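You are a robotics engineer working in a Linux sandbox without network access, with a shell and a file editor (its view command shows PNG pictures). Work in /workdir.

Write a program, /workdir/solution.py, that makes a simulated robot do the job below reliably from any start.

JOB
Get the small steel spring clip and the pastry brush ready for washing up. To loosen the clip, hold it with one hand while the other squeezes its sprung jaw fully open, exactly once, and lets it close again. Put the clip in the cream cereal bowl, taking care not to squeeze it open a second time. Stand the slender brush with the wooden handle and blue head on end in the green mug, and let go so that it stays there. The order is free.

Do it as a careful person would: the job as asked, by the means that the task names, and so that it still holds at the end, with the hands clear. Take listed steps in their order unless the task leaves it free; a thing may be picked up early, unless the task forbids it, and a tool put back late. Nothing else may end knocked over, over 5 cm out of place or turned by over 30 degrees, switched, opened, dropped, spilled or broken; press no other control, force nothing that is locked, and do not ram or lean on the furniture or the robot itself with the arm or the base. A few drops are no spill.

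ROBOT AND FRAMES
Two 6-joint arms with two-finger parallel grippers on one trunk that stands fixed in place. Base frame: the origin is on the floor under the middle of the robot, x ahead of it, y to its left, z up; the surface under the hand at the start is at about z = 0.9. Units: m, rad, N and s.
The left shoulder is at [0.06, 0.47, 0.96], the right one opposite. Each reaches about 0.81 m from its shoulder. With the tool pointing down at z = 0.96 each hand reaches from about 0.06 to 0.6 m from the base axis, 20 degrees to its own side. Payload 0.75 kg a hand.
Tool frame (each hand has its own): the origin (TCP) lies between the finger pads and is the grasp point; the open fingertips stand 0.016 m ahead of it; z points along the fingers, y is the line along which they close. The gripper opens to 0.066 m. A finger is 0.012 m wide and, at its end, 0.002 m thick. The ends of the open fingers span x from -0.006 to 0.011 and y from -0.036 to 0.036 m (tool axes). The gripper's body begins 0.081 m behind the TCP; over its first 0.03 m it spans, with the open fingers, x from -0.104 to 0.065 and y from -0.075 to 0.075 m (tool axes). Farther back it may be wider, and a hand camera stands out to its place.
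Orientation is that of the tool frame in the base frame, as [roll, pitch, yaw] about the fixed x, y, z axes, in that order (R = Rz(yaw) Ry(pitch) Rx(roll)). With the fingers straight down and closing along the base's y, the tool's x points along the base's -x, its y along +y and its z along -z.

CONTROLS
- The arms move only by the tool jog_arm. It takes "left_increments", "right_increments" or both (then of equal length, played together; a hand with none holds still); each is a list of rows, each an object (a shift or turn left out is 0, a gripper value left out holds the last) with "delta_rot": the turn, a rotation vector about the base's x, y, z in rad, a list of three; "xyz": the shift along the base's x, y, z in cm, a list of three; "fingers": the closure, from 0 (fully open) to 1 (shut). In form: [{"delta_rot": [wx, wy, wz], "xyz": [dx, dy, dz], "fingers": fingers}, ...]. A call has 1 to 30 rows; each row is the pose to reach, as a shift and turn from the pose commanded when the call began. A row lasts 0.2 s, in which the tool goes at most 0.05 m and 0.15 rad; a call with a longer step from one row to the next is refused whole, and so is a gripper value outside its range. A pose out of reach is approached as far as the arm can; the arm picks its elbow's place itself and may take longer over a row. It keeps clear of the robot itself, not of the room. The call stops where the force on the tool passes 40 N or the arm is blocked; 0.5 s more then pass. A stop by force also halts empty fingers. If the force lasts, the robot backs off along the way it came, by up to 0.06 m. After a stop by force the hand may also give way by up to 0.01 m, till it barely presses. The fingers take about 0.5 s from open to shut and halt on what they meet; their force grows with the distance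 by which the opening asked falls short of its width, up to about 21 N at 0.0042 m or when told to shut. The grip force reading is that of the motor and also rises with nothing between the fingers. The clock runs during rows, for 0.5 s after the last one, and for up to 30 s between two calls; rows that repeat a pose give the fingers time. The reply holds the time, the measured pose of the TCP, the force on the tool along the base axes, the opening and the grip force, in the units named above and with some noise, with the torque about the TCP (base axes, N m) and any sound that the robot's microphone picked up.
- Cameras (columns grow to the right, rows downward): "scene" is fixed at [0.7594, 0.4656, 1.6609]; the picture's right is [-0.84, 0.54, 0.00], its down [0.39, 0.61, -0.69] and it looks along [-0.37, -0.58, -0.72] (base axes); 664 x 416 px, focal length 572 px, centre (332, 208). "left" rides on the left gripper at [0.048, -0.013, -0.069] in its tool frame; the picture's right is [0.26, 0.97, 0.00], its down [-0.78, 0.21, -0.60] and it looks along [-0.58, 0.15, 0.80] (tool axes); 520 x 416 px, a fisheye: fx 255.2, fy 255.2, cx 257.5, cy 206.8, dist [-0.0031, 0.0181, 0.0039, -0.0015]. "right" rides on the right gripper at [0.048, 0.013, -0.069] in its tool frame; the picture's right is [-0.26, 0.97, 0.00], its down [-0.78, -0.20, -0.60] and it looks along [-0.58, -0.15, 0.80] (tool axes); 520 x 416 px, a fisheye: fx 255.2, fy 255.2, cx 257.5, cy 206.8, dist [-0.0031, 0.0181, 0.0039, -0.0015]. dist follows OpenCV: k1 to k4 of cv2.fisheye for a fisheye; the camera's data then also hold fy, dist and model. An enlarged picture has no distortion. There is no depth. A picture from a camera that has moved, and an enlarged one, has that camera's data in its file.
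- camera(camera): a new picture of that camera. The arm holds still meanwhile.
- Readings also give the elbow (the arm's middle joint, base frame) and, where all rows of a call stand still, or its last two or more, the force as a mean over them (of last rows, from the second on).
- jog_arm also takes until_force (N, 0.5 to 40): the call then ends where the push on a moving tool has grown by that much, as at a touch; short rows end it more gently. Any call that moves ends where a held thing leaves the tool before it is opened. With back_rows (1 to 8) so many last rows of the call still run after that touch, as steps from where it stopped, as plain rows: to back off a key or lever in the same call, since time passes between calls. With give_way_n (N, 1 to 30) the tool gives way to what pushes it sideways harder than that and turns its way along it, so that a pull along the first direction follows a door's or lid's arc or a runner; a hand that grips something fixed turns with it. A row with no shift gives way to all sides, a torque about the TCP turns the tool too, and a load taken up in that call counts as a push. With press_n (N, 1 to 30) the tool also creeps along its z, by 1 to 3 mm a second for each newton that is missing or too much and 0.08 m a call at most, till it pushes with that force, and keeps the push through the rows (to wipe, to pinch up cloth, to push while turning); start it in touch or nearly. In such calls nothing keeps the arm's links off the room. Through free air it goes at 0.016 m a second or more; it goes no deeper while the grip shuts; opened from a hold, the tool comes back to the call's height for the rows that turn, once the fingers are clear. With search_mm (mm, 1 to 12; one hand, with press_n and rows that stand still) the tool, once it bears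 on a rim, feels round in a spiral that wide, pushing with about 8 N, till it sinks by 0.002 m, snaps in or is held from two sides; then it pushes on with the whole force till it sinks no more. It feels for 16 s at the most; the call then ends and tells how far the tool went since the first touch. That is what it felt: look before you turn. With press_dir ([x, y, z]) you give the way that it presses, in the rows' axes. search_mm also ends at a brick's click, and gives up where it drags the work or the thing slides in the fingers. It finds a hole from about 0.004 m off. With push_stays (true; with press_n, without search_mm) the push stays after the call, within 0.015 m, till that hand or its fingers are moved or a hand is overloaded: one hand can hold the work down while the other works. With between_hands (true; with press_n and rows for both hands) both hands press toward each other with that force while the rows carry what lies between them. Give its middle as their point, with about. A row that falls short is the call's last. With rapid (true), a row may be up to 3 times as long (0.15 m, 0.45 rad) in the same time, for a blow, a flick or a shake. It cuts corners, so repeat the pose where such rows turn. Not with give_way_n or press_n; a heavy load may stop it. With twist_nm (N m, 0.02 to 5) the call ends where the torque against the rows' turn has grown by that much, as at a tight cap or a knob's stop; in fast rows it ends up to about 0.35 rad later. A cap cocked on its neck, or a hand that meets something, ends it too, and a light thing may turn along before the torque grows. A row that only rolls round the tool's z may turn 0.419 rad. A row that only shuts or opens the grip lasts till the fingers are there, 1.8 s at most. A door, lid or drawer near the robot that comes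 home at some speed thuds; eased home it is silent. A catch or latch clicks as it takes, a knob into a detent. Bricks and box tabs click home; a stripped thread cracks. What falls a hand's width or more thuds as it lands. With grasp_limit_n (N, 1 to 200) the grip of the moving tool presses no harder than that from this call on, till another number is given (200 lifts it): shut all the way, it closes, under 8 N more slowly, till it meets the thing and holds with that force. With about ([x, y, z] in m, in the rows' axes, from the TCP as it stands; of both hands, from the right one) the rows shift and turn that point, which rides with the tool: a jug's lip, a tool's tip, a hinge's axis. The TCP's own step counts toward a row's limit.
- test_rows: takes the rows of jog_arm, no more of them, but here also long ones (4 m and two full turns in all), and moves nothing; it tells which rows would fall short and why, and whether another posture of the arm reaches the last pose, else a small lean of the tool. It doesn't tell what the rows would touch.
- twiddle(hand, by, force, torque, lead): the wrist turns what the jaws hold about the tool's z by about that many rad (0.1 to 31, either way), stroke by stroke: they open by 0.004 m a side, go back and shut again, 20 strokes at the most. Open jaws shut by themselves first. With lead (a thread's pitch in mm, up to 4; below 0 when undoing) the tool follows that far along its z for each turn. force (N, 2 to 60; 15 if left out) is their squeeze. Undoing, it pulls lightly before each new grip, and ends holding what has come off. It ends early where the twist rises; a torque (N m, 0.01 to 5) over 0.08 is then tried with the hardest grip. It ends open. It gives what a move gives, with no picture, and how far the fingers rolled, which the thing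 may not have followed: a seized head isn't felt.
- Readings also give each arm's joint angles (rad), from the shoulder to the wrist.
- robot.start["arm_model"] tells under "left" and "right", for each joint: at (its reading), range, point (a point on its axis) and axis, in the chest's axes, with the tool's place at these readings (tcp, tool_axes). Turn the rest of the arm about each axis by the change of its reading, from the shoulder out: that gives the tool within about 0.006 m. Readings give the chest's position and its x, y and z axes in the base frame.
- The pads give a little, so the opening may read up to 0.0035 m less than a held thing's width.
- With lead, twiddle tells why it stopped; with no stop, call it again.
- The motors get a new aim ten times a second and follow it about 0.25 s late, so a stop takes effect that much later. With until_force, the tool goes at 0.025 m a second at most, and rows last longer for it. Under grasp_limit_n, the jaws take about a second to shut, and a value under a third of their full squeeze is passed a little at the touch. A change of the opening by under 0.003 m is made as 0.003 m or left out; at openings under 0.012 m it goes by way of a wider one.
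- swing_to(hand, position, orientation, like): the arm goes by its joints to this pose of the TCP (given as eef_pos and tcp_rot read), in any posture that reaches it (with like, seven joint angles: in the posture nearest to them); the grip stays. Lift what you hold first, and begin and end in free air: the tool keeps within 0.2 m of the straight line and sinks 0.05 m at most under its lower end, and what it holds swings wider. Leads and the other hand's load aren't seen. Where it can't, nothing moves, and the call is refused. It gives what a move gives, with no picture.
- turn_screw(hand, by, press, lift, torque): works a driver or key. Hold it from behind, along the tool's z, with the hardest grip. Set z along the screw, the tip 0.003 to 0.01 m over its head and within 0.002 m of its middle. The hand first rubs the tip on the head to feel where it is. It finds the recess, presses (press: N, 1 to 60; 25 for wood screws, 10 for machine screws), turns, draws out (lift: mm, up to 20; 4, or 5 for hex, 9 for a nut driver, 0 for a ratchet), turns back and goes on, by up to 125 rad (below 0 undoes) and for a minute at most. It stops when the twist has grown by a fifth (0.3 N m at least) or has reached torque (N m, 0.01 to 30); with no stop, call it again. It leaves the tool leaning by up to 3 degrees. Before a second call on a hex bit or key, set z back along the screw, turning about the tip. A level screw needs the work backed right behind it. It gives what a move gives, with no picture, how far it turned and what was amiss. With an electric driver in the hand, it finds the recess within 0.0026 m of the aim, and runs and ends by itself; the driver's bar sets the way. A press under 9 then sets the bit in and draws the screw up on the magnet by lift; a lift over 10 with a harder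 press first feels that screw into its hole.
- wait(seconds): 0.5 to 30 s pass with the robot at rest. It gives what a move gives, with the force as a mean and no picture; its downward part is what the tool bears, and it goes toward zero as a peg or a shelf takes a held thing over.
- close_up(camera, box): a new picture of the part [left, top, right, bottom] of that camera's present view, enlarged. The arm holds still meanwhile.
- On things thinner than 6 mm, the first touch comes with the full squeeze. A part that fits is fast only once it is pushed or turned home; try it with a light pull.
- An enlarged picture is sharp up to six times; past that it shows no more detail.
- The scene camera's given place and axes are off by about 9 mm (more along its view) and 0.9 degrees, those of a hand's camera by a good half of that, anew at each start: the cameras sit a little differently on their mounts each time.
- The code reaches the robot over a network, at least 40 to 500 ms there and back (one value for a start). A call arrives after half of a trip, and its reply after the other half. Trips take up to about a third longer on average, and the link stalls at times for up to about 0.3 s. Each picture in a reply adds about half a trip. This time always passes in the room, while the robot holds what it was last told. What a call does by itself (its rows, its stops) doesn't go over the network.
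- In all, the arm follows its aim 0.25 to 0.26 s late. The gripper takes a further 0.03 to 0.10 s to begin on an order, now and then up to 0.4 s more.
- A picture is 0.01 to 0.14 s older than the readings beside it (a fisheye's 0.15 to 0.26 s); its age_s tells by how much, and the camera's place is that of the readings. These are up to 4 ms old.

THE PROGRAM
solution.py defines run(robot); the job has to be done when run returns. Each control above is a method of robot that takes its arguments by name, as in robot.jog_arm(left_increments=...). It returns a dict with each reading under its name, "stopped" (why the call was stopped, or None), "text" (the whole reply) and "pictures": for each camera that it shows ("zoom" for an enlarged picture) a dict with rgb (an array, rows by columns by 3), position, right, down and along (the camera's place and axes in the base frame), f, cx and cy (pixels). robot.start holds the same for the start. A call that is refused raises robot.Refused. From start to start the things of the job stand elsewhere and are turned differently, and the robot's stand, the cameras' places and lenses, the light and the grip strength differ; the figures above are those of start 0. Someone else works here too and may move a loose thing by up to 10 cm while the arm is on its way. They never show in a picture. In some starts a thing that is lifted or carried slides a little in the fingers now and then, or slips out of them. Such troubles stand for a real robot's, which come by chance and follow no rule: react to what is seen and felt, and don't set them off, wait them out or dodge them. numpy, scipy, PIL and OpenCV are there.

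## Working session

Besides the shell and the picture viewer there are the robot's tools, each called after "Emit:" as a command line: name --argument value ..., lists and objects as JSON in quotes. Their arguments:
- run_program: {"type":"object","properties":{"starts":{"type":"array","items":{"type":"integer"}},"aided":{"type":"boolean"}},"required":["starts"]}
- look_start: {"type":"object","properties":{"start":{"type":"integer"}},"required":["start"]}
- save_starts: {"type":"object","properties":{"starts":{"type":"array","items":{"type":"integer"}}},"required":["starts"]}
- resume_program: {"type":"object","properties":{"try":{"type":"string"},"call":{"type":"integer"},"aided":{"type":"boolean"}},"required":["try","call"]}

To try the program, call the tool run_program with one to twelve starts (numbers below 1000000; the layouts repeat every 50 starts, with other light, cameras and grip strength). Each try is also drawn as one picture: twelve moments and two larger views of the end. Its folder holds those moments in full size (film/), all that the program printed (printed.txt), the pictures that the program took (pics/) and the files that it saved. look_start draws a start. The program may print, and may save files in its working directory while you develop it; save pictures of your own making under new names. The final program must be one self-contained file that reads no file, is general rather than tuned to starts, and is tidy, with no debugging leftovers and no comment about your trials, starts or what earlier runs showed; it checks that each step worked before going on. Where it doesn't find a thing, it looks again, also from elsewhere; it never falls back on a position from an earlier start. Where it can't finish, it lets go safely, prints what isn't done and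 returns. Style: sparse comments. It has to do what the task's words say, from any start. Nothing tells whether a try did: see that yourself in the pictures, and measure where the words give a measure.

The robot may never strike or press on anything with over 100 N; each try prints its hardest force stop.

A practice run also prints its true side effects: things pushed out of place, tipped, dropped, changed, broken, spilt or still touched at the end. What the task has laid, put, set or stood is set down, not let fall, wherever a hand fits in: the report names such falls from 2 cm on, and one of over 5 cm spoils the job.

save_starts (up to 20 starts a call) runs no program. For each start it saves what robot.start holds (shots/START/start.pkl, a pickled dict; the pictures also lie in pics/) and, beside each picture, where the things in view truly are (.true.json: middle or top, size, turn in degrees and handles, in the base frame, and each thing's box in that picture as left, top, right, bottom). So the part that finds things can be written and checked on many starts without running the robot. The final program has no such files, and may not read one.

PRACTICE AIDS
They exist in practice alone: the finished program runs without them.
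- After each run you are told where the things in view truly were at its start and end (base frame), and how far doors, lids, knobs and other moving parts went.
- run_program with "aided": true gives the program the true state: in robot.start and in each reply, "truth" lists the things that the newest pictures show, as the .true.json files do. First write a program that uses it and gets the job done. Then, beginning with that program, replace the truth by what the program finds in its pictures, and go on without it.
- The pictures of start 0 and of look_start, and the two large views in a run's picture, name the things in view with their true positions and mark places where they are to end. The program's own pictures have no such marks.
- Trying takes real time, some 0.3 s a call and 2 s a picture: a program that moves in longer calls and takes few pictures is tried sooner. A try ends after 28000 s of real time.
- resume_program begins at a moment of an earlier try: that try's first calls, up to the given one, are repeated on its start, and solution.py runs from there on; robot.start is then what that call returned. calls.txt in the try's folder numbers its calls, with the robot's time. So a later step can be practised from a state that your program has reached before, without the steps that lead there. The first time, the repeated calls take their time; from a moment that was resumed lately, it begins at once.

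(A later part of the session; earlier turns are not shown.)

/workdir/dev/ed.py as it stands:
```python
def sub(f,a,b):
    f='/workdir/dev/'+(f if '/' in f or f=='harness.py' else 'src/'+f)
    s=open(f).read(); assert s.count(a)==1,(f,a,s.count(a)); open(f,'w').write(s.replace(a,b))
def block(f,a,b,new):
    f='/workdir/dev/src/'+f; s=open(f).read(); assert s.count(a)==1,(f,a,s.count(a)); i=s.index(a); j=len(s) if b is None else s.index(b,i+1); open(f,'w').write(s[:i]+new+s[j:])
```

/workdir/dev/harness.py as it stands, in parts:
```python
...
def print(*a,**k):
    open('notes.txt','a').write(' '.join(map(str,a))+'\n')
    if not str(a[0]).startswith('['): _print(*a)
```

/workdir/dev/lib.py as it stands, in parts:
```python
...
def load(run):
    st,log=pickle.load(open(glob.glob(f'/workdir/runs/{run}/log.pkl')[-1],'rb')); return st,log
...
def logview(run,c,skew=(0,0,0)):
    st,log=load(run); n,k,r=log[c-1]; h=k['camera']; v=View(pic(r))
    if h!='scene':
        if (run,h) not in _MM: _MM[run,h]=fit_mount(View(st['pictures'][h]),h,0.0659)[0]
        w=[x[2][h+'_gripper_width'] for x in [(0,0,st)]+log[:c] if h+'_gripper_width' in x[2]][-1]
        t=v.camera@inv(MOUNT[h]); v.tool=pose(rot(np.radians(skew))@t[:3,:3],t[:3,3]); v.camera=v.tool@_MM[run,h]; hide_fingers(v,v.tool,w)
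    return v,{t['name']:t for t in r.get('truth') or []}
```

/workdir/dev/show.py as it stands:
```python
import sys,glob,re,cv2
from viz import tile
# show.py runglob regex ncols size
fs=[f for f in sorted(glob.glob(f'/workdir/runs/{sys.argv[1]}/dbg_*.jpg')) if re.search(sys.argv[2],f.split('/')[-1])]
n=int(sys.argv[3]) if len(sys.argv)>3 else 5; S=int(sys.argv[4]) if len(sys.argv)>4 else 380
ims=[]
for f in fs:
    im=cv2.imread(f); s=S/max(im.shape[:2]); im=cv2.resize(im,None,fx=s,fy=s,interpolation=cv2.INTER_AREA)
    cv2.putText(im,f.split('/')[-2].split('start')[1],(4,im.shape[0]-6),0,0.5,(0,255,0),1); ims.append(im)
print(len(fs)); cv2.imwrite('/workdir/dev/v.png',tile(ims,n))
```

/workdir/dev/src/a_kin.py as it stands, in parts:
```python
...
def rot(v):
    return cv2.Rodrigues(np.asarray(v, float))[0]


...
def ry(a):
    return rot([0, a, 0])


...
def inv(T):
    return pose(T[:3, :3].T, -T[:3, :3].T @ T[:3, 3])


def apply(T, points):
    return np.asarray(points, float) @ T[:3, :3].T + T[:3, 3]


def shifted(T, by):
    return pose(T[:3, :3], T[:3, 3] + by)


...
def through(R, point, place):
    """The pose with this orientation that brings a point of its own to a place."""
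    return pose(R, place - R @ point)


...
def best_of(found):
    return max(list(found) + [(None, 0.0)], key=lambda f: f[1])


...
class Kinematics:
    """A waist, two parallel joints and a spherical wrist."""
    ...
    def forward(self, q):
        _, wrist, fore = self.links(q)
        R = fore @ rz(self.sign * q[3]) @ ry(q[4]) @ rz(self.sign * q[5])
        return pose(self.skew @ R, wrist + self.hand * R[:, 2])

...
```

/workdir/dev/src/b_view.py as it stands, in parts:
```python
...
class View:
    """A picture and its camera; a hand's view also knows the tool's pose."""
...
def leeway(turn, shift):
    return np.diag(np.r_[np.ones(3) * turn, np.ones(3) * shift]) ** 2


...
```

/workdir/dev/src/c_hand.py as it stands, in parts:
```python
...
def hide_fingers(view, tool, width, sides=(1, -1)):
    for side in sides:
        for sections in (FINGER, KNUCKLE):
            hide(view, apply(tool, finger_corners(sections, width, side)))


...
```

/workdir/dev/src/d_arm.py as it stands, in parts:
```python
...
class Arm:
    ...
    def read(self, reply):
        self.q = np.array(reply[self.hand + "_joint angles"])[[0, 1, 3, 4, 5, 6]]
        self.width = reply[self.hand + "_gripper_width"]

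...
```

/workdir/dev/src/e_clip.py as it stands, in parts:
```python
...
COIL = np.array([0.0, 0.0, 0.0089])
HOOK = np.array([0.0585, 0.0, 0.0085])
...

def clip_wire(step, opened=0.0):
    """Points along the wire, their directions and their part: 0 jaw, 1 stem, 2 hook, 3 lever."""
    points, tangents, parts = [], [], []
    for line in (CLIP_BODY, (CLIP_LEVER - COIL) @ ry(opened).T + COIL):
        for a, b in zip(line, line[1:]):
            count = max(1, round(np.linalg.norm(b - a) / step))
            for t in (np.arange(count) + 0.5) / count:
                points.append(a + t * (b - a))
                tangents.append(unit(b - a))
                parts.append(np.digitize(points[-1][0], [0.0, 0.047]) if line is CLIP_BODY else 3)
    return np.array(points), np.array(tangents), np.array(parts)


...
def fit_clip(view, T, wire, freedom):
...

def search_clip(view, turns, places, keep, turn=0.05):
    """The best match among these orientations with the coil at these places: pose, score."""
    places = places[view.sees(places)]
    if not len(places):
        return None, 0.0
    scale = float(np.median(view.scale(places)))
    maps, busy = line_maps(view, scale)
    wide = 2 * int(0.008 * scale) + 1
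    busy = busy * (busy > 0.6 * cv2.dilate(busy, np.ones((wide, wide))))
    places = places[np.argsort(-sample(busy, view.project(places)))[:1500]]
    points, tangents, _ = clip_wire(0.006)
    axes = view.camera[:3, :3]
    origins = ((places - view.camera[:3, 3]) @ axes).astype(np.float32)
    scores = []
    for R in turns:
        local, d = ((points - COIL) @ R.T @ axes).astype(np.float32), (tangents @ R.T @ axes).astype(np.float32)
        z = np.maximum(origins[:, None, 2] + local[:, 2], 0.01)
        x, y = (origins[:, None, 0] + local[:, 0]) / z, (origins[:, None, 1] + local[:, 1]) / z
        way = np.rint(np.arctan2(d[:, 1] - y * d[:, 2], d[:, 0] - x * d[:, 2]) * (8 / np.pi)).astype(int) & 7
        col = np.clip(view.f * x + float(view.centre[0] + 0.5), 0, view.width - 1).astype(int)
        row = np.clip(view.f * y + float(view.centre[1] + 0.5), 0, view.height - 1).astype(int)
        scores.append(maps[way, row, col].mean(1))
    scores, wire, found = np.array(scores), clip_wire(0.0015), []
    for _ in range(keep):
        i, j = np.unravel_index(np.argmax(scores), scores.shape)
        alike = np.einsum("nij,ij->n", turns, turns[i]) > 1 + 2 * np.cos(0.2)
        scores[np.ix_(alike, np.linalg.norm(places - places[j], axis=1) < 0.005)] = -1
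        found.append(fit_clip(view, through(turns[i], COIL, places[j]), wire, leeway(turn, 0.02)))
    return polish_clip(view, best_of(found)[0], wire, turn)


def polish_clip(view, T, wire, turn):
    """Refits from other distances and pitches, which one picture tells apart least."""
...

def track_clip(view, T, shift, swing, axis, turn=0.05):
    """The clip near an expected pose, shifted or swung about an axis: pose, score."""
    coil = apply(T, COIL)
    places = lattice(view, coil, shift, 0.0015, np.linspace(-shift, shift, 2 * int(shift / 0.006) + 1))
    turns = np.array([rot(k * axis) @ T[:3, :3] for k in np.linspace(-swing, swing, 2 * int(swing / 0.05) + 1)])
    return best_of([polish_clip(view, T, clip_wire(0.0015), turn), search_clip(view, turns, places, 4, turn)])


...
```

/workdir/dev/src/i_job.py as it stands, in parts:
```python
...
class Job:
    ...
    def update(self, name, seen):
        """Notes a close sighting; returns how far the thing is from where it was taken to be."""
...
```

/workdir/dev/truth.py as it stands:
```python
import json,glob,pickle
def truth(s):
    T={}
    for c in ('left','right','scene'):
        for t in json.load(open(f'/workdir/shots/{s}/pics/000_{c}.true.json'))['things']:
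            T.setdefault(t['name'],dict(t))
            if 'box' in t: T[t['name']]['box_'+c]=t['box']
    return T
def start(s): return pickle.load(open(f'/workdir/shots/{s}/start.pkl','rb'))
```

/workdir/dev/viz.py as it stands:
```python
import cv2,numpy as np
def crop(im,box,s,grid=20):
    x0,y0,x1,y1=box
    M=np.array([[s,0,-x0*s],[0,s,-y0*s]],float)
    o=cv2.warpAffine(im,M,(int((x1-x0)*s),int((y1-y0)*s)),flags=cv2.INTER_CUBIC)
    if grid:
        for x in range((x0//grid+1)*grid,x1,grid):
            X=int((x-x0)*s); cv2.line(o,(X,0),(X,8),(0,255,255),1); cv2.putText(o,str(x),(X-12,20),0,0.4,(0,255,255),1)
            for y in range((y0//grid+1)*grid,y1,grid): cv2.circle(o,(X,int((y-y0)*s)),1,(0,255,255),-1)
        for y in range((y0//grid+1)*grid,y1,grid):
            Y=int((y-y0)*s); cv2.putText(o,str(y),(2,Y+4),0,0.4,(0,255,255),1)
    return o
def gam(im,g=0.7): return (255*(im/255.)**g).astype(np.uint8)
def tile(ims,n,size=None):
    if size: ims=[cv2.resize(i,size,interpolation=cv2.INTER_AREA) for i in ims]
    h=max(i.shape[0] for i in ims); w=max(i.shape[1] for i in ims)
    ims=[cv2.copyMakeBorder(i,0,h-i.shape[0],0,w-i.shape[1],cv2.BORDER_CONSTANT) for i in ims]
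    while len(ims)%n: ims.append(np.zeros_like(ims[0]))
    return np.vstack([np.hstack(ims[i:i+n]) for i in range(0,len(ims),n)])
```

```bash
cd /workdir/dev; python show.py '018_start84' '_(025|053|056|077|083|086|088|095|09[6-9]|10[0-6])_(held|sight|meet)' 4 400; python - <<'E'
import pickle,numpy as np
s,L=pickle.load(open('/workdir/runs/018_start84/log.pkl','rb'))
for i,(n,k,r) in enumerate(L[:107]):
    t=[t for t in r.get('truth') or [] if t['name']=='wire hanging clip']
    if 50<i<57 or 73<i: print(i+1,n,[a[0] for a in k],round(r.get('time',0),1),r.get('left_eef_pos'),r.get('left_gripper_width'),r.get('right_eef_pos'),r.get('right_gripper_width'),bool(r.get('stopped')),[(x['centre'],x.get('tilt'),x.get('yaw')) for x in t])
E
```

```text
12
52 jog_arm ['l'] 131.1 [0.3321, 0.203, 1.035] 0.0115 [0.2764, -0.45, 1.1784] 0.0659 False [([0.304, 0.23, 1.023], 68, -137.0)]
53 close_up ['c', 'b'] 0 None None None None False [([0.304, 0.23, 1.023], 68, -137.0)]
54 jog_arm ['l'] 145.1 [0.3167, -0.0383, 1.1141] 0.009 [0.2763, -0.4502, 1.1785] 0.0659 False [([0.307, -0.074, 1.116], 89, -7.0)]
55 jog_arm ['l'] 149.1 [0.3034, -0.1416, 1.0276] 0.009 [0.2763, -0.4502, 1.1785] 0.0659 False [([0.314, -0.173, 1.028], 89, 27.0)]
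56 close_up ['c', 'b'] 0 None None None None False [([0.314, -0.173, 1.028], 89, 27.0)]
57 close_up ['c', 'b'] 0 None None None None False [([0.314, -0.173, 1.027], 89, 27.0)]
75 jog_arm ['l'] 207.6 [0.3272, 0.1735, 0.9349] 0.03 [0.2762, -0.4503, 1.1786] 0.0659 False [([0.339, 0.126, 0.906], 68, 19.0)]
76 jog_arm ['l'] 209.5 [0.3263, 0.1712, 0.9348] 0.03 [0.2762, -0.4503, 1.1787] 0.0659 False [([0.339, 0.126, 0.906], 68, 19.0)]
77 close_up ['c', 'b'] 0 None None None None False [([0.339, 0.126, 0.906], 68, 19.0)]
78 jog_arm ['l'] 213.8 [0.3257, 0.1711, 0.916] 0.0302 [0.2762, -0.4503, 1.1787] 0.0659 False [([0.339, 0.126, 0.906], 68, 19.0)]
79 jog_arm ['l'] 215.6 [0.3269, 0.1703, 0.9162] 0.0309 [0.2762, -0.4503, 1.1787] 0.0659 False [([0.339, 0.126, 0.906], 68, 19.0)]
80 jog_arm ['l'] 216.9 [0.3269, 0.1702, 0.9161] 0.0301 [0.2762, -0.4503, 1.1787] 0.0659 False [([0.339, 0.126, 0.906], 68, 19.0)]
81 jog_arm ['l'] 218.8 [0.3267, 0.1702, 0.9161] 0.012 [0.2762, -0.4503, 1.1787] 0.0659 False [([0.337, 0.126, 0.906], 68, 18.0)]
82 jog_arm ['l'] 223.2 [0.3288, 0.1671, 1.0361] 0.0116 [0.2762, -0.4503, 1.1787] 0.0659 False [([0.338, 0.124, 1.024], 64, 17.0)]
83 close_up ['c', 'b'] 0 None None None None False [([0.338, 0.124, 1.024], 64, 17.0)]
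84 jog_arm ['l'] 235.9 [0.3833, -0.0354, 1.14] 0.0113 [0.2762, -0.4503, 1.1787] 0.0659 False [([0.388, -0.05, 1.109], 32, -125.0)]
85 jog_arm ['l'] 241.4 [0.2909, -0.1872, 1.0536] 0.0092 [0.2762, -0.4503, 1.1787] 0.0659 False [([0.307, -0.199, 1.054], 88, 85.0)]
86 close_up ['c', 'b'] 0 None None None None False [([0.307, -0.199, 1.054], 88, 85.0)]
87 jog_arm ['r'] 250.6 [0.2902, -0.1889, 1.0549] 0.0092 [0.3486, -0.1941, 1.1178] 0.0659 False [([0.307, -0.201, 1.055], 88, 84.0)]
88 close_up ['c', 'b'] 0 None None None None False [([0.307, -0.201, 1.055], 88, 84.0)]
89 jog_arm ['r'] 254.0 [0.2901, -0.1893, 1.0549] 0.0092 [0.3489, -0.1937, 1.1184] 0.056 False [([0.307, -0.201, 1.055], 88, 84.0)]
90 jog_arm ['r'] 256.9 [0.2899, -0.1896, 1.0545] 0.0092 [0.3124, -0.1861, 1.0859] 0.056 False [([0.307, -0.201, 1.055], 88, 84.0)]
91 jog_arm ['r'] 259.4 [0.2892, -0.1906, 1.0446] 0.0092 [0.3097, -0.1834, 1.0672] 0.0564 False [([0.306, -0.203, 1.044], 87, 88.0)]
92 jog_arm ['r'] 261.4 [0.2892, -0.1903, 1.04] 0.0092 [0.3105, -0.1823, 1.0619] 0.0575 False [([0.306, -0.202, 1.039], 86, 90.0)]
93 jog_arm ['r'] 263.3 [0.2897, -0.19, 1.039] 0.0092 [0.3111, -0.1816, 1.0609] 0.0582 False [([0.306, -0.202, 1.038], 86, 90.0)]
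94 jog_arm ['r'] 265.4 [0.2857, -0.1913, 1.0389] 0.0092 [0.3022, -0.1725, 1.0636] 0.0571 False [([0.302, -0.203, 1.039], 87, 90.0)]
95 close_up ['c', 'b'] 0 None None None None False [([0.302, -0.203, 1.039], 87, 89.0)]
96 jog_arm ['r'] 270.1 [0.2808, -0.1941, 1.0338] 0.0092 [0.2961, -0.1681, 1.0513] 0.0552 False [([0.297, -0.206, 1.033], 86, 88.0)]
97 jog_arm ['r'] 272.2 [0.2802, -0.1948, 1.0313] 0.0092 [0.2951, -0.1693, 1.0481] 0.0535 False [([0.296, -0.207, 1.03], 86, 89.0)]
98 jog_arm ['r'] 274.3 [0.2831, -0.1942, 1.0315] 0.0095 [0.3051, -0.185, 1.0429] 0.0545 False [([0.293, -0.221, 1.027], 78, 90.0)]
99 jog_arm ['r'] 276.4 [0.2841, -0.194, 1.0324] 0.0095 [0.3071, -0.185, 1.0446] 0.0554 False [([0.294, -0.221, 1.028], 78, 90.0)]
100 close_up ['c', 'b'] 0 None None None None False [([0.294, -0.221, 1.028], 78, 90.0)]
101 jog_arm ['r'] 281.7 [0.2875, -0.1928, 1.0349] 0.0095 [0.3246, -0.2058, 1.1085] 0.056 False [([0.297, -0.22, 1.03], 79, 89.0)]
102 jog_arm ['r'] 287.6 [0.2884, -0.1927, 1.0374] 0.0095 [0.2769, -0.4507, 1.174] 0.056 False [([0.298, -0.22, 1.033], 79, 88.0)]
103 close_up ['c', 'b'] 0 None None None None False [([0.298, -0.22, 1.033], 79, 88.0)]
104 jog_arm ['l'] 297.0 [0.3035, -0.1786, 1.0638] 0.0091 [0.2757, -0.4512, 1.1733] 0.056 False [([0.313, -0.204, 1.049], 56, 130.0)]
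105 close_up ['c', 'b'] 0 None None None None False [([0.313, -0.204, 1.049], 56, 130.0)]
106 close_up ['c', 'b'] 0 None None None None False [([0.313, -0.204, 1.05], 57, 130.0)]
107 jog_arm ['l'] 314.4 [0.2894, 0.2987, 1.0398] 0.0085 [0.2744, -0.4514, 1.174] 0.056 False [([0.271, 0.315, 1.024], 46, -132.0)]
```

View /workdir/dev/v.png

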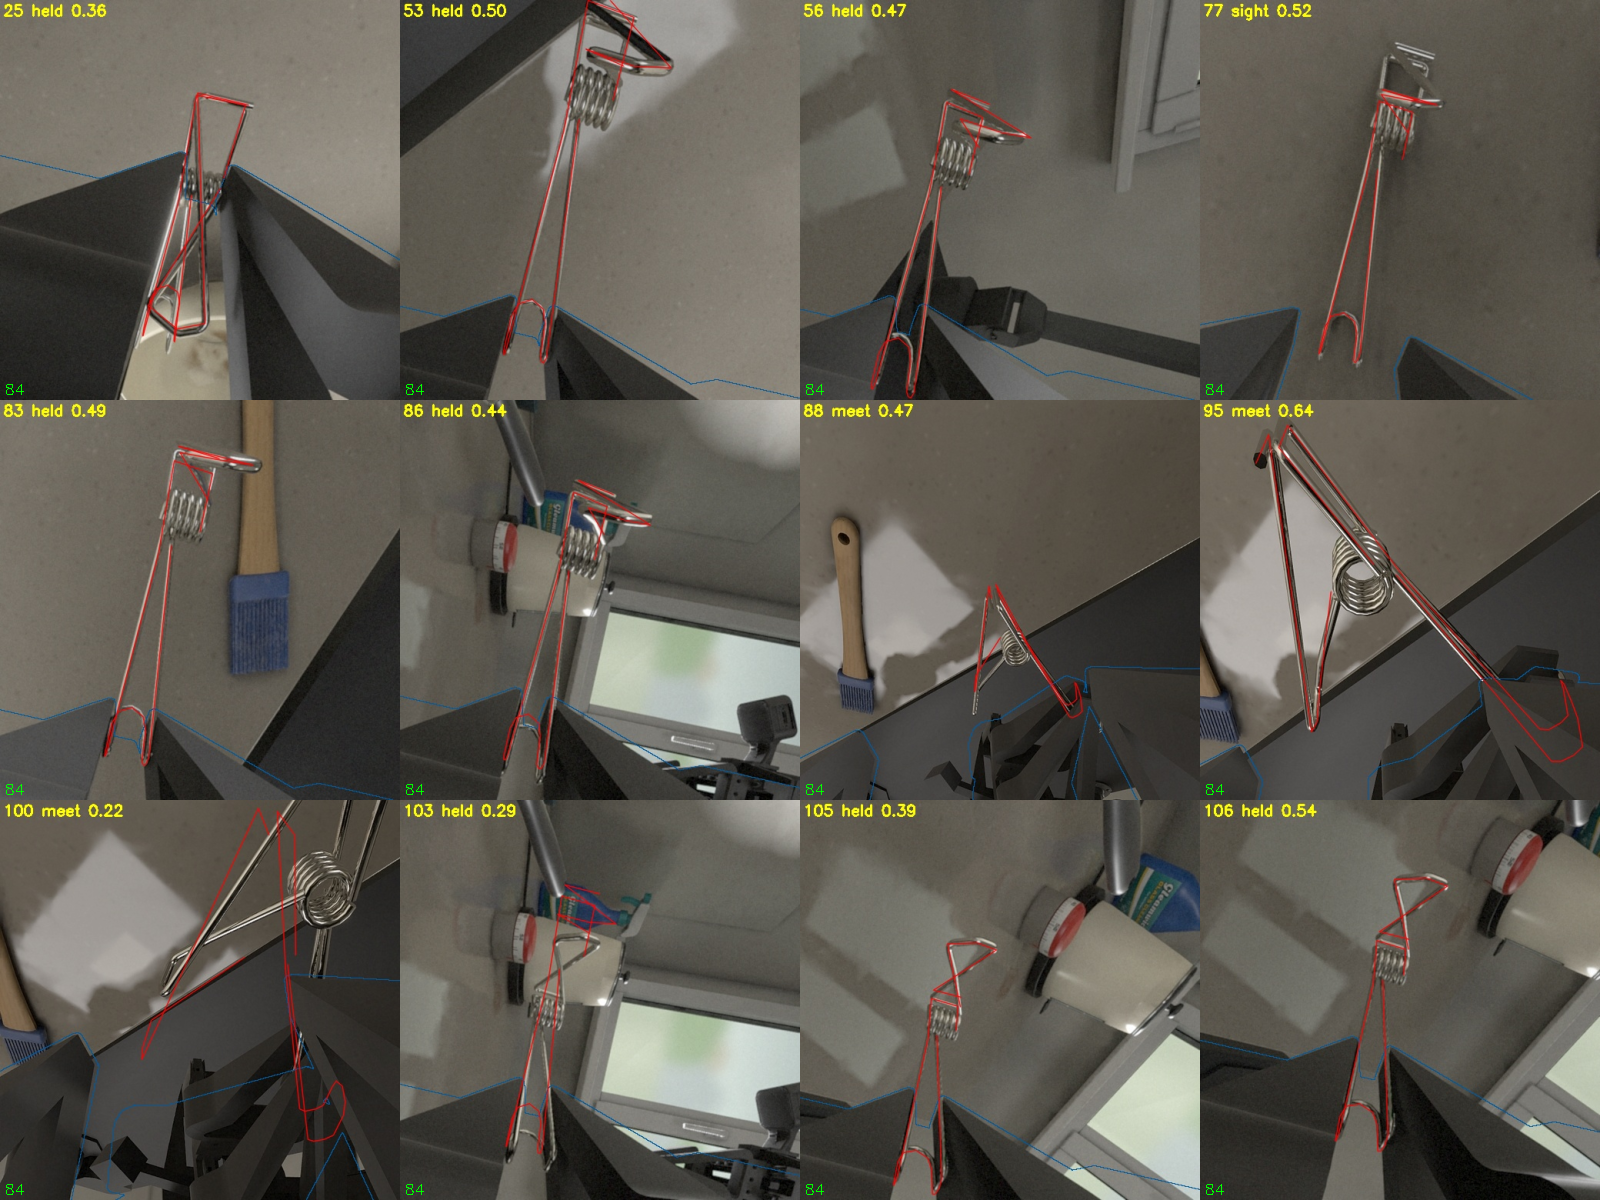

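```bash
cd /workdir/dev; export OMP_NUM_THREADS=1 OPENBLAS_NUM_THREADS=1; cat > mt0.py <<'E'
from lib import *
import re
num=lambda s:[float(x) for x in re.findall(r'-?\d+\.?\d*(?:e-?\d+)?',s)]
cases=[]
for d in sorted(glob.glob('/workdir/runs/01[2-9]*')):
    run=d.split('/')[-1]; st,log=load(run); L=open(d+'/notes.txt').read().splitlines(); skew={'left':np.zeros(3),'right':np.zeros(3)}
    for i,l in enumerate(L):
        if not l.startswith('['): continue
        c=int(l[1:].split()[0])
        if ' survey (' in l: skew[log[c-1][1]['camera']]=np.array(num(l.split('}')[1]))
        if ' grip ' in l: g=num(l.split(' grip ')[1])
        if ' room ' in l:
            ms=[]
            for x in L[i+1:]:
                if ' meet ' in x: ms.append((int(x[1:].split()[0]),num(x.split(' meet ')[1])))
                elif ' go ' not in x and "'name'" not in x: break
            if not ms: continue
            c1=ms[0][0]; h=log[c1-1][1]['camera']; o='left' if h=='right' else 'right'
            K=Kinematics(st['arm_model'][o],np.array(st['chest position'])); K.skew=rot(np.radians(skew[o]))
            q=np.array([x[2][o+'_joint angles'] for x in log[:c] if o+'_joint angles' in x[2]][-1])[[0,1,3,4,5,6]]
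            grip=through(rot(np.radians(g[5:8]))@ry(np.pi).T,HOOK,np.array(g[2:5])/1e3)
            v,_=logview(run,c1,skew[h])
            cases.append((run,c1,v.__dict__,K.forward(q)@grip,grip,g[1],[m[1] for m in ms]))
            print(run,c1,np.array(ms[0][1]),'then',np.sum([m[1][1:4] for m in ms[1:]],0))
pickle.dump(cases,open('mt.pkl','wb'))
E
python mt0.py
```

```text
012_start15 57 [ 0.61 -0.42  2.   -2.33  2.1  -2.23  2.51] then [-0.1  -1.77 -2.82]
012_start22 47 [ 0.51 15.1   0.9   3.52  1.08 -8.57  1.46] then [ 1.56  6.39 -2.38]
012_start26 80 [  0.63 -18.62  -4.26  -6.44  -0.75   6.05   0.57] then [-0.54  6.15 -1.58]
012_start29 30 [  0.63 -16.32  22.48   0.37   0.98  -4.53  -1.16] then [ 1.94 -2.45 -2.92]
012_start36 29 [  0.63  -5.    -3.16 -12.85  -0.66   2.85   1.28] then [1.37 0.49 0.89]
012_start39 26 [  0.56  -6.63   5.78 -12.45  -0.42   4.02  -0.56] then [-0.43 -4.39  0.47]
012_start4 47 [  0.6   -0.74   0.8  -17.48  -1.07  -3.67  -1.32] then [-1.71 -3.72 -1.65]
012_start7 47 [  0.57  -7.63   4.31 -36.16  -0.79  -2.7   -1.83] then [3.97 2.46 0.38]
013_start14 32 [  0.58   4.83 -11.85   5.46  -0.76  -7.1    0.94] then [ 0.81 -2.27 -1.54]
013_start15 82 [ 0.55  4.88 18.09 -1.2  -0.53 -1.78  1.6 ] then [ -6.13 -18.12  -2.44]
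013_start26 58 [  0.59  -8.56 -13.11   2.13   1.43   7.6    0.09] then [-3.53  1.04 -1.26]
013_start27 55 [ 0.56 13.14  4.17  1.66 -0.33  1.69  0.51] then [-2.69 -7.46  0.25]
013_start31 32 [ 0.56  9.76 -1.69 -9.7  -1.45  2.11  0.88] then [ 3.39  4.82 -0.44]
013_start32 32 [ 0.51 -2.04 -6.31 -7.63 -0.61  1.97  0.29] then [-3.37  0.76 -5.04]
013_start43 55 [ 0.56  1.07 -6.03 -4.14 -0.58  2.89  1.03] then [-0.27  3.54  0.46]
013_start47 28 [ 0.64 -3.6  -5.37 -2.84 -0.22 -4.55  1.78] then [ 0.15  4.36 -0.97]
014_start11 34 [  0.44   2.49  -6.23  -0.7   -2.22 -13.07  -0.8 ] then [-0.34 -3.53  1.44]
014_start12 30 [  0.59  -8.49 -10.84   4.21  -0.45  -1.48   2.94] then [ 1.16 -0.02  1.43]
014_start16 32 [ 0.66 -1.69  1.11 -5.06 -1.81  2.92  2.17] then [-0.16 -1.66 -0.82]
014_start17 30 [ 0.61  1.08 -2.73 -0.78  0.85 -0.7   1.8 ] then [-0.06  2.34 -0.22]
014_start18 30 [ 0.57 -2.7  -8.53  0.06 -0.65 -1.69  0.96] then [ 1.15  4.58 -0.05]
014_start20 31 [ 0.6  -9.74 -1.07 -2.2   0.28 -2.97  0.1 ] then [-1.87  2.54  0.28]
014_start23 30 [  0.52  -6.97   4.69 -13.49   0.66  -0.25  -0.09] then [ 0.55 -4.2   1.49]
014_start24 28 [ 0.57 -4.06 13.92  1.45  3.25 -2.32  0.4 ] then [ 0.05 -1.34 -0.95]
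014_start31 31 [ 0.61  4.5  -3.62 -2.79 -0.85  0.35  1.89] then [2.14 0.42 0.05]
014_start5 28 [ 0.63  3.52 -0.45  1.02 -0.18 -3.85  0.42] then [-0.07 -1.66  0.7 ]
014_start6 31 [ 0.48 -7.95 -4.54 -7.06 -1.03 -1.48 -0.83] then [-0.19  6.61 -1.29]
014_start9 46 [  0.63 -10.23   4.01   0.98  -0.48  -1.96   1.71] then [ 1.99 -0.44 -1.59]
015_start28 58 [ 0.36 11.82 14.59 16.56  0.88 -1.17 -0.09] then [  6.4  -18.95  12.8 ]
015_start30 63 [0.47 9.52 2.34 2.61 1.39 3.99 0.72] then [ 0.54 -2.96  0.37]
015_start33 30 [ 0.6  -1.59 12.   -9.76 -1.95 -4.2  -0.73] then [ 0.46 -2.34 -1.39]
015_start34 68 [  0.51 -16.25  -0.23  -8.57   1.41  -1.19  -0.98] then [ 1.68  0.47 -1.72]
016_start30 64 [  0.56 -13.73  -9.02  -4.54   2.67  -2.69   0.98] then [-2.25 -1.03 -1.03]
016_start34 68 [  0.42 -16.74   2.84  -6.65   0.3   -0.02  -1.02] then [ 0.89  0.59 -1.6 ]
016_start35 60 [  0.49 -16.43   8.88  -2.41   0.14  -0.7    0.05] then [-3.1   5.45  0.47]
016_start37 60 [  0.52 -14.4   -2.98  -5.66   1.51   1.78  -0.08] then [1.01 1.68 1.04]
016_start38 55 [  0.54   4.96 -16.35   3.77   0.09   0.07   0.2 ] then [-0.08  2.06 -0.34]
016_start40 55 [  0.41  -2.86 -21.26  -4.89  -2.16   8.05   1.15] then [2.21 0.28 6.09]
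017_start41 65 [  0.53 -31.78   0.31   9.66  -1.73  -0.72   1.38] then [ 0.99  1.54 -0.79]
017_start44 56 [ 0.48  3.1  19.27  2.11  0.41  2.19 -1.36] then [ 0.02  1.85 -2.55]
017_start45 116 [ 0.52  5.6  -9.52  3.07  0.02  2.76  1.19] then [-1.87 -1.91  0.94]
018_start46 32 [ 0.6   2.83 -2.08 -5.71 -2.12 -0.09  0.49] then [ 1.04  2.94 -1.88]
018_start48 33 [ 0.59 -7.54 -5.07  3.74 -0.22  0.21 -2.01] then [0.24 0.33 2.36]
018_start49 43 [ 0.63  1.36 -7.8   6.    1.03 -2.76  1.62] then [ 0.76  1.75 -0.92]
018_start50 32 [  0.58   9.5  -10.19   3.46   1.32   2.06   1.35] then [-3.16 -5.77  2.57]
018_start51 30 [  0.58 -11.23   5.64 -14.9    0.48  -1.6   -0.36] then [-0.97 -2.99  0.89]
018_start53 30 [ 0.61  0.83 -6.76 12.93  1.98 -4.41  0.82] then [-0.1   1.96 -0.53]
018_start60 30 [ 0.67 -3.64 -3.14 -8.28 -1.79 -1.74 -1.26] then [0.37 0.91 0.26]
018_start69 41 [ 0.53  2.44 -1.12 -7.55  0.62  1.35  0.46] then [-1.88 -0.85 -1.81]
018_start75 31 [ 0.52 -5.91 13.12 -1.34  0.18 -1.7  -0.4 ] then [-1.82 -0.53 -0.42]
018_start84 88 [  0.47  33.8  -28.39   3.93  -1.94  -8.04   0.08] then [ -5.86  18.16 -11.24]
018_start84 138 [ 0.65 -8.21 -8.55 -0.66 -1.02 -1.66  1.31] then [-1.09  3.22 -0.18]
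018_start92 31 [ 0.61 -2.82 11.17 -9.52  0.83 -2.2   1.36] then [-0.87  0.7   0.75]
018_start95 31 [ 0.61 -3.38 -3.72 -1.73 -0.2   0.69  1.44] then [ 2.8   3.51 -0.32]
```

```bash
cd /workdir/dev; export OMP_NUM_THREADS=1 OPENBLAS_NUM_THREADS=1; cat > mt.py <<'E'
from lib import *
from multiprocessing import Pool
cases=pickle.load(open('mt.pkl','rb'))
def polish2(view,T,wire,turn,pivot,depths):
    ray=apply(T,pivot)-view.camera[:3,3]
    return best_of(fit_clip(view,shifted(T@through(ry(p),pivot,pivot),f*ray),wire,leeway(turn,0.02)) for p in (-0.12,-0.06,0,0.06,0.12) for f in depths)
def one(k):
    run,c,d,clip,grip,w,ms=cases[k]; v=View.__new__(View); v.__dict__.update(d); v.free=v.free.copy()
    true=clip
    for m in ms: true=true@through(rot(np.radians(m[4:7])),COIL,COIL+np.array(m[1:4])/1e3)
    err=lambda T:1e3*(apply(inv(true)@T,COIL)-COIL)
    T,s=track_clip(v,clip,0.033,0.2,clip[:3,1],0.015); out=[(T,s)]
    hide_fingers(v,T@inv(grip),w); W=clip_wire(0.0015)
    out.append(polish_clip(v,T,W,0.008))
    out.append(polish2(v,T,W,0.008,COIL,np.linspace(-0.16,0.16,9)))
    out.append(polish2(v,out[-1][0],W,0.008,COIL,np.linspace(-0.04,0.04,3)))
    return run,[(err(T),s) for T,s in out]
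if __name__=='__main__':
    res=Pool(2).map(one,range(len(cases)))
    for run,o in res:
        if max(np.linalg.norm(e) for e,s in o)>7: print(run,*['%s %.2f |'%(e.round(),s) for e,s in o])
    print([np.percentile([np.linalg.norm(o[i][0]) for _,o in res],[50,90,100]) for i in range(4)])
E
time python mt.py
```

```text
012_start26 [ 1. -1.  1.] 0.46 | [ 1. -6.  2.] 0.63 | [ 0. -7.  2.] 0.63 | [ 0. -7.  2.] 0.63 |
013_start15 [ 9. 24.  3.] 0.49 | [ 6. 18.  3.] 0.55 | [-4. -2.  1.] 0.60 | [-4. -2.  1.] 0.60 |
013_start27 [ 9. 23.  1.] 0.45 | [ 3.  7. -0.] 0.56 | [ 1.  2. -0.] 0.58 | [ 2.  3. -0.] 0.49 |
013_start31 [2. 5. 1.] 0.48 | [-5. -7. -0.] 0.57 | [-5. -7. -0.] 0.57 | [-5. -8. -0.] 0.57 |
014_start6 [ 1. -5.  1.] 0.42 | [ 0. -7.  1.] 0.48 | [ 0. -7.  1.] 0.48 | [ 1. -7.  1.] 0.48 |
015_start28 [ -6.  18. -10.] 0.38 | [ -7.  19. -13.] 0.37 | [-6. 18. -9.] 0.41 | [ -6.  18. -10.] 0.40 |
015_start33 [-1.  2.  1.] 0.48 | [-1.  2.  1.] 0.60 | [-1. -1.  1.] 0.61 | [-4. -8.  1.] 0.61 |
018_start49 [3. 7. 2.] 0.51 | [0. 0. 1.] 0.63 | [-0. -0.  1.] 0.63 | [-1. -2.  1.] 0.63 |
018_start50 [ 9. 14. -1.] 0.46 | [ 3.  5. -3.] 0.58 | [ 1.  1. -3.] 0.59 | [ 1.  1. -3.] 0.59 |
018_start84 [  4. -15.  12.] 0.35 | [  5. -18.  12.] 0.47 | [  5. -18.  12.] 0.47 | [  5. -18.  12.] 0.47 |
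[array([ 3.3,  7.6, 25.8]), array([ 3.23,  7.02, 23.82]), array([ 3.45,  6.71, 22.34]), array([ 3.57,  6.62, 22.5 ])]
real	0m58.609s
user	1m49.734s
sys	0m0.901s
```

```bash
cd /workdir/dev; export OMP_NUM_THREADS=1 OPENBLAS_NUM_THREADS=1; cat > /tmp/e1.py <<'E'
from ed import *
sub('e_clip.py','def clip_wire(step, opened=0.0):','def clip_wire(step, opened=0.0, upto=1.0):')
sub('e_clip.py','''"""Points along the wire, their directions and their part: 0 jaw, 1 stem, 2 hook, 3 lever."""''','''"""Points along the wire up to some x, their directions and their part: 0 jaw, 1 stem, 2 hook, 3 lever."""''')
sub('e_clip.py','''    return np.array(points), np.array(tangents), np.array(parts)
''','''    kept = np.array(points)[:, 0] < upto
    return np.array(points)[kept], np.array(tangents)[kept], np.array(parts)[kept]
''')
sub('e_clip.py','def search_clip(view, turns, places, keep, turn=0.05):','def search_clip(view, turns, places, keep, turn=0.05, upto=1.0):')
sub('e_clip.py','clip_wire(0.006)','clip_wire(0.006, upto=upto)')
sub('e_clip.py','np.array(scores), clip_wire(0.0015), []','np.array(scores), clip_wire(0.0015, upto=upto), []')
sub('e_clip.py','def track_clip(view, T, shift, swing, axis, turn=0.05):','def track_clip(view, T, shift, swing, axis, turn=0.05, upto=1.0):')
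sub('e_clip.py','''    return best_of([polish_clip(view, T, clip_wire(0.0015), turn), search_clip(view, turns, places, 4, turn)])''','''    return best_of([polish_clip(view, T, clip_wire(0.0015, upto=upto), turn),
                    search_clip(view, turns, places, 8, turn, upto)])''')
E
PYTHONPATH=. python /tmp/e1.py; sed -i 's/clip\[:3,1\],0.015); out/clip[:3,1],0.015,0.04); out/' mt.py; time python mt.py
```

```text
012_start22 [-1. -6.  3.] 0.60 | [-1. -6.  3.] 0.44 | [-2. -6.  2.] 0.47 | [-3. -7.  2.] 0.46 |
012_start26 [ 0. -7.  2.] 0.65 | [ 0. -7.  2.] 0.63 | [ 0. -7.  2.] 0.64 | [ 0. -7.  2.] 0.64 |
013_start31 [ -9. -13.  -1.] 0.55 | [-5. -7. -0.] 0.55 | [-5. -8. -0.] 0.55 | [-5. -8. -0.] 0.55 |
013_start32 [0. 7. 3.] 0.51 | [ 4. -2.  5.] 0.51 | [ 4. -1.  5.] 0.51 | [ 4. -2.  5.] 0.51 |
014_start23 [-1.  6. -2.] 0.54 | [-1.  6. -2.] 0.53 | [-1.  7. -3.] 0.54 | [-1.  6. -2.] 0.53 |
014_start6 [ 5. 12.  0.] 0.54 | [ 5. 13.  1.] 0.52 | [ 1. -0. -0.] 0.53 | [ 5. 12.  1.] 0.53 |
015_start28 [-10.  26. -17.] 0.36 | [-5. 17. -9.] 0.38 | [-10.  21. -15.] 0.38 | [-10.  21. -15.] 0.38 |
015_start33 [-0.  2.  1.] 0.63 | [-0.  2.  1.] 0.60 | [-2. -1.  1.] 0.61 | [-4. -8.  1.] 0.61 |
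016_start35 [ 4. -5.  2.] 0.49 | [ 5. -5.  2.] 0.43 | [ 5. -7.  2.] 0.45 | [ 5. -6.  2.] 0.46 |
017_start41 [-1. -4.  1.] 0.56 | [-1. -2.  1.] 0.50 | [-2. -9. -1.] 0.50 | [-2. -9. -1.] 0.50 |
017_start44 [-3.  5. -0.] 0.52 | [ 4. -5.  7.] 0.37 | [ 0. -2.  3.] 0.48 | [-0. -1.  2.] 0.48 |
018_start46 [ -5. -12.   1.] 0.59 | [ -5. -12.   1.] 0.58 | [-1. -3.  2.] 0.60 | [-1. -3.  2.] 0.60 |
018_start84 [-9. 20.  4.] 0.59 | [-8. 19.  5.] 0.60 | [-8. 19.  5.] 0.60 | [-8. 20.  5.] 0.60 |
[array([ 4.01,  7.69, 32.48]), array([ 3.39,  8.52, 21.7 ]), array([ 3.14,  7.34, 28.08]), array([ 3.37,  8.42, 27.92])]
real	0m53.579s
user	1m38.655s
sys	0m2.460s
```

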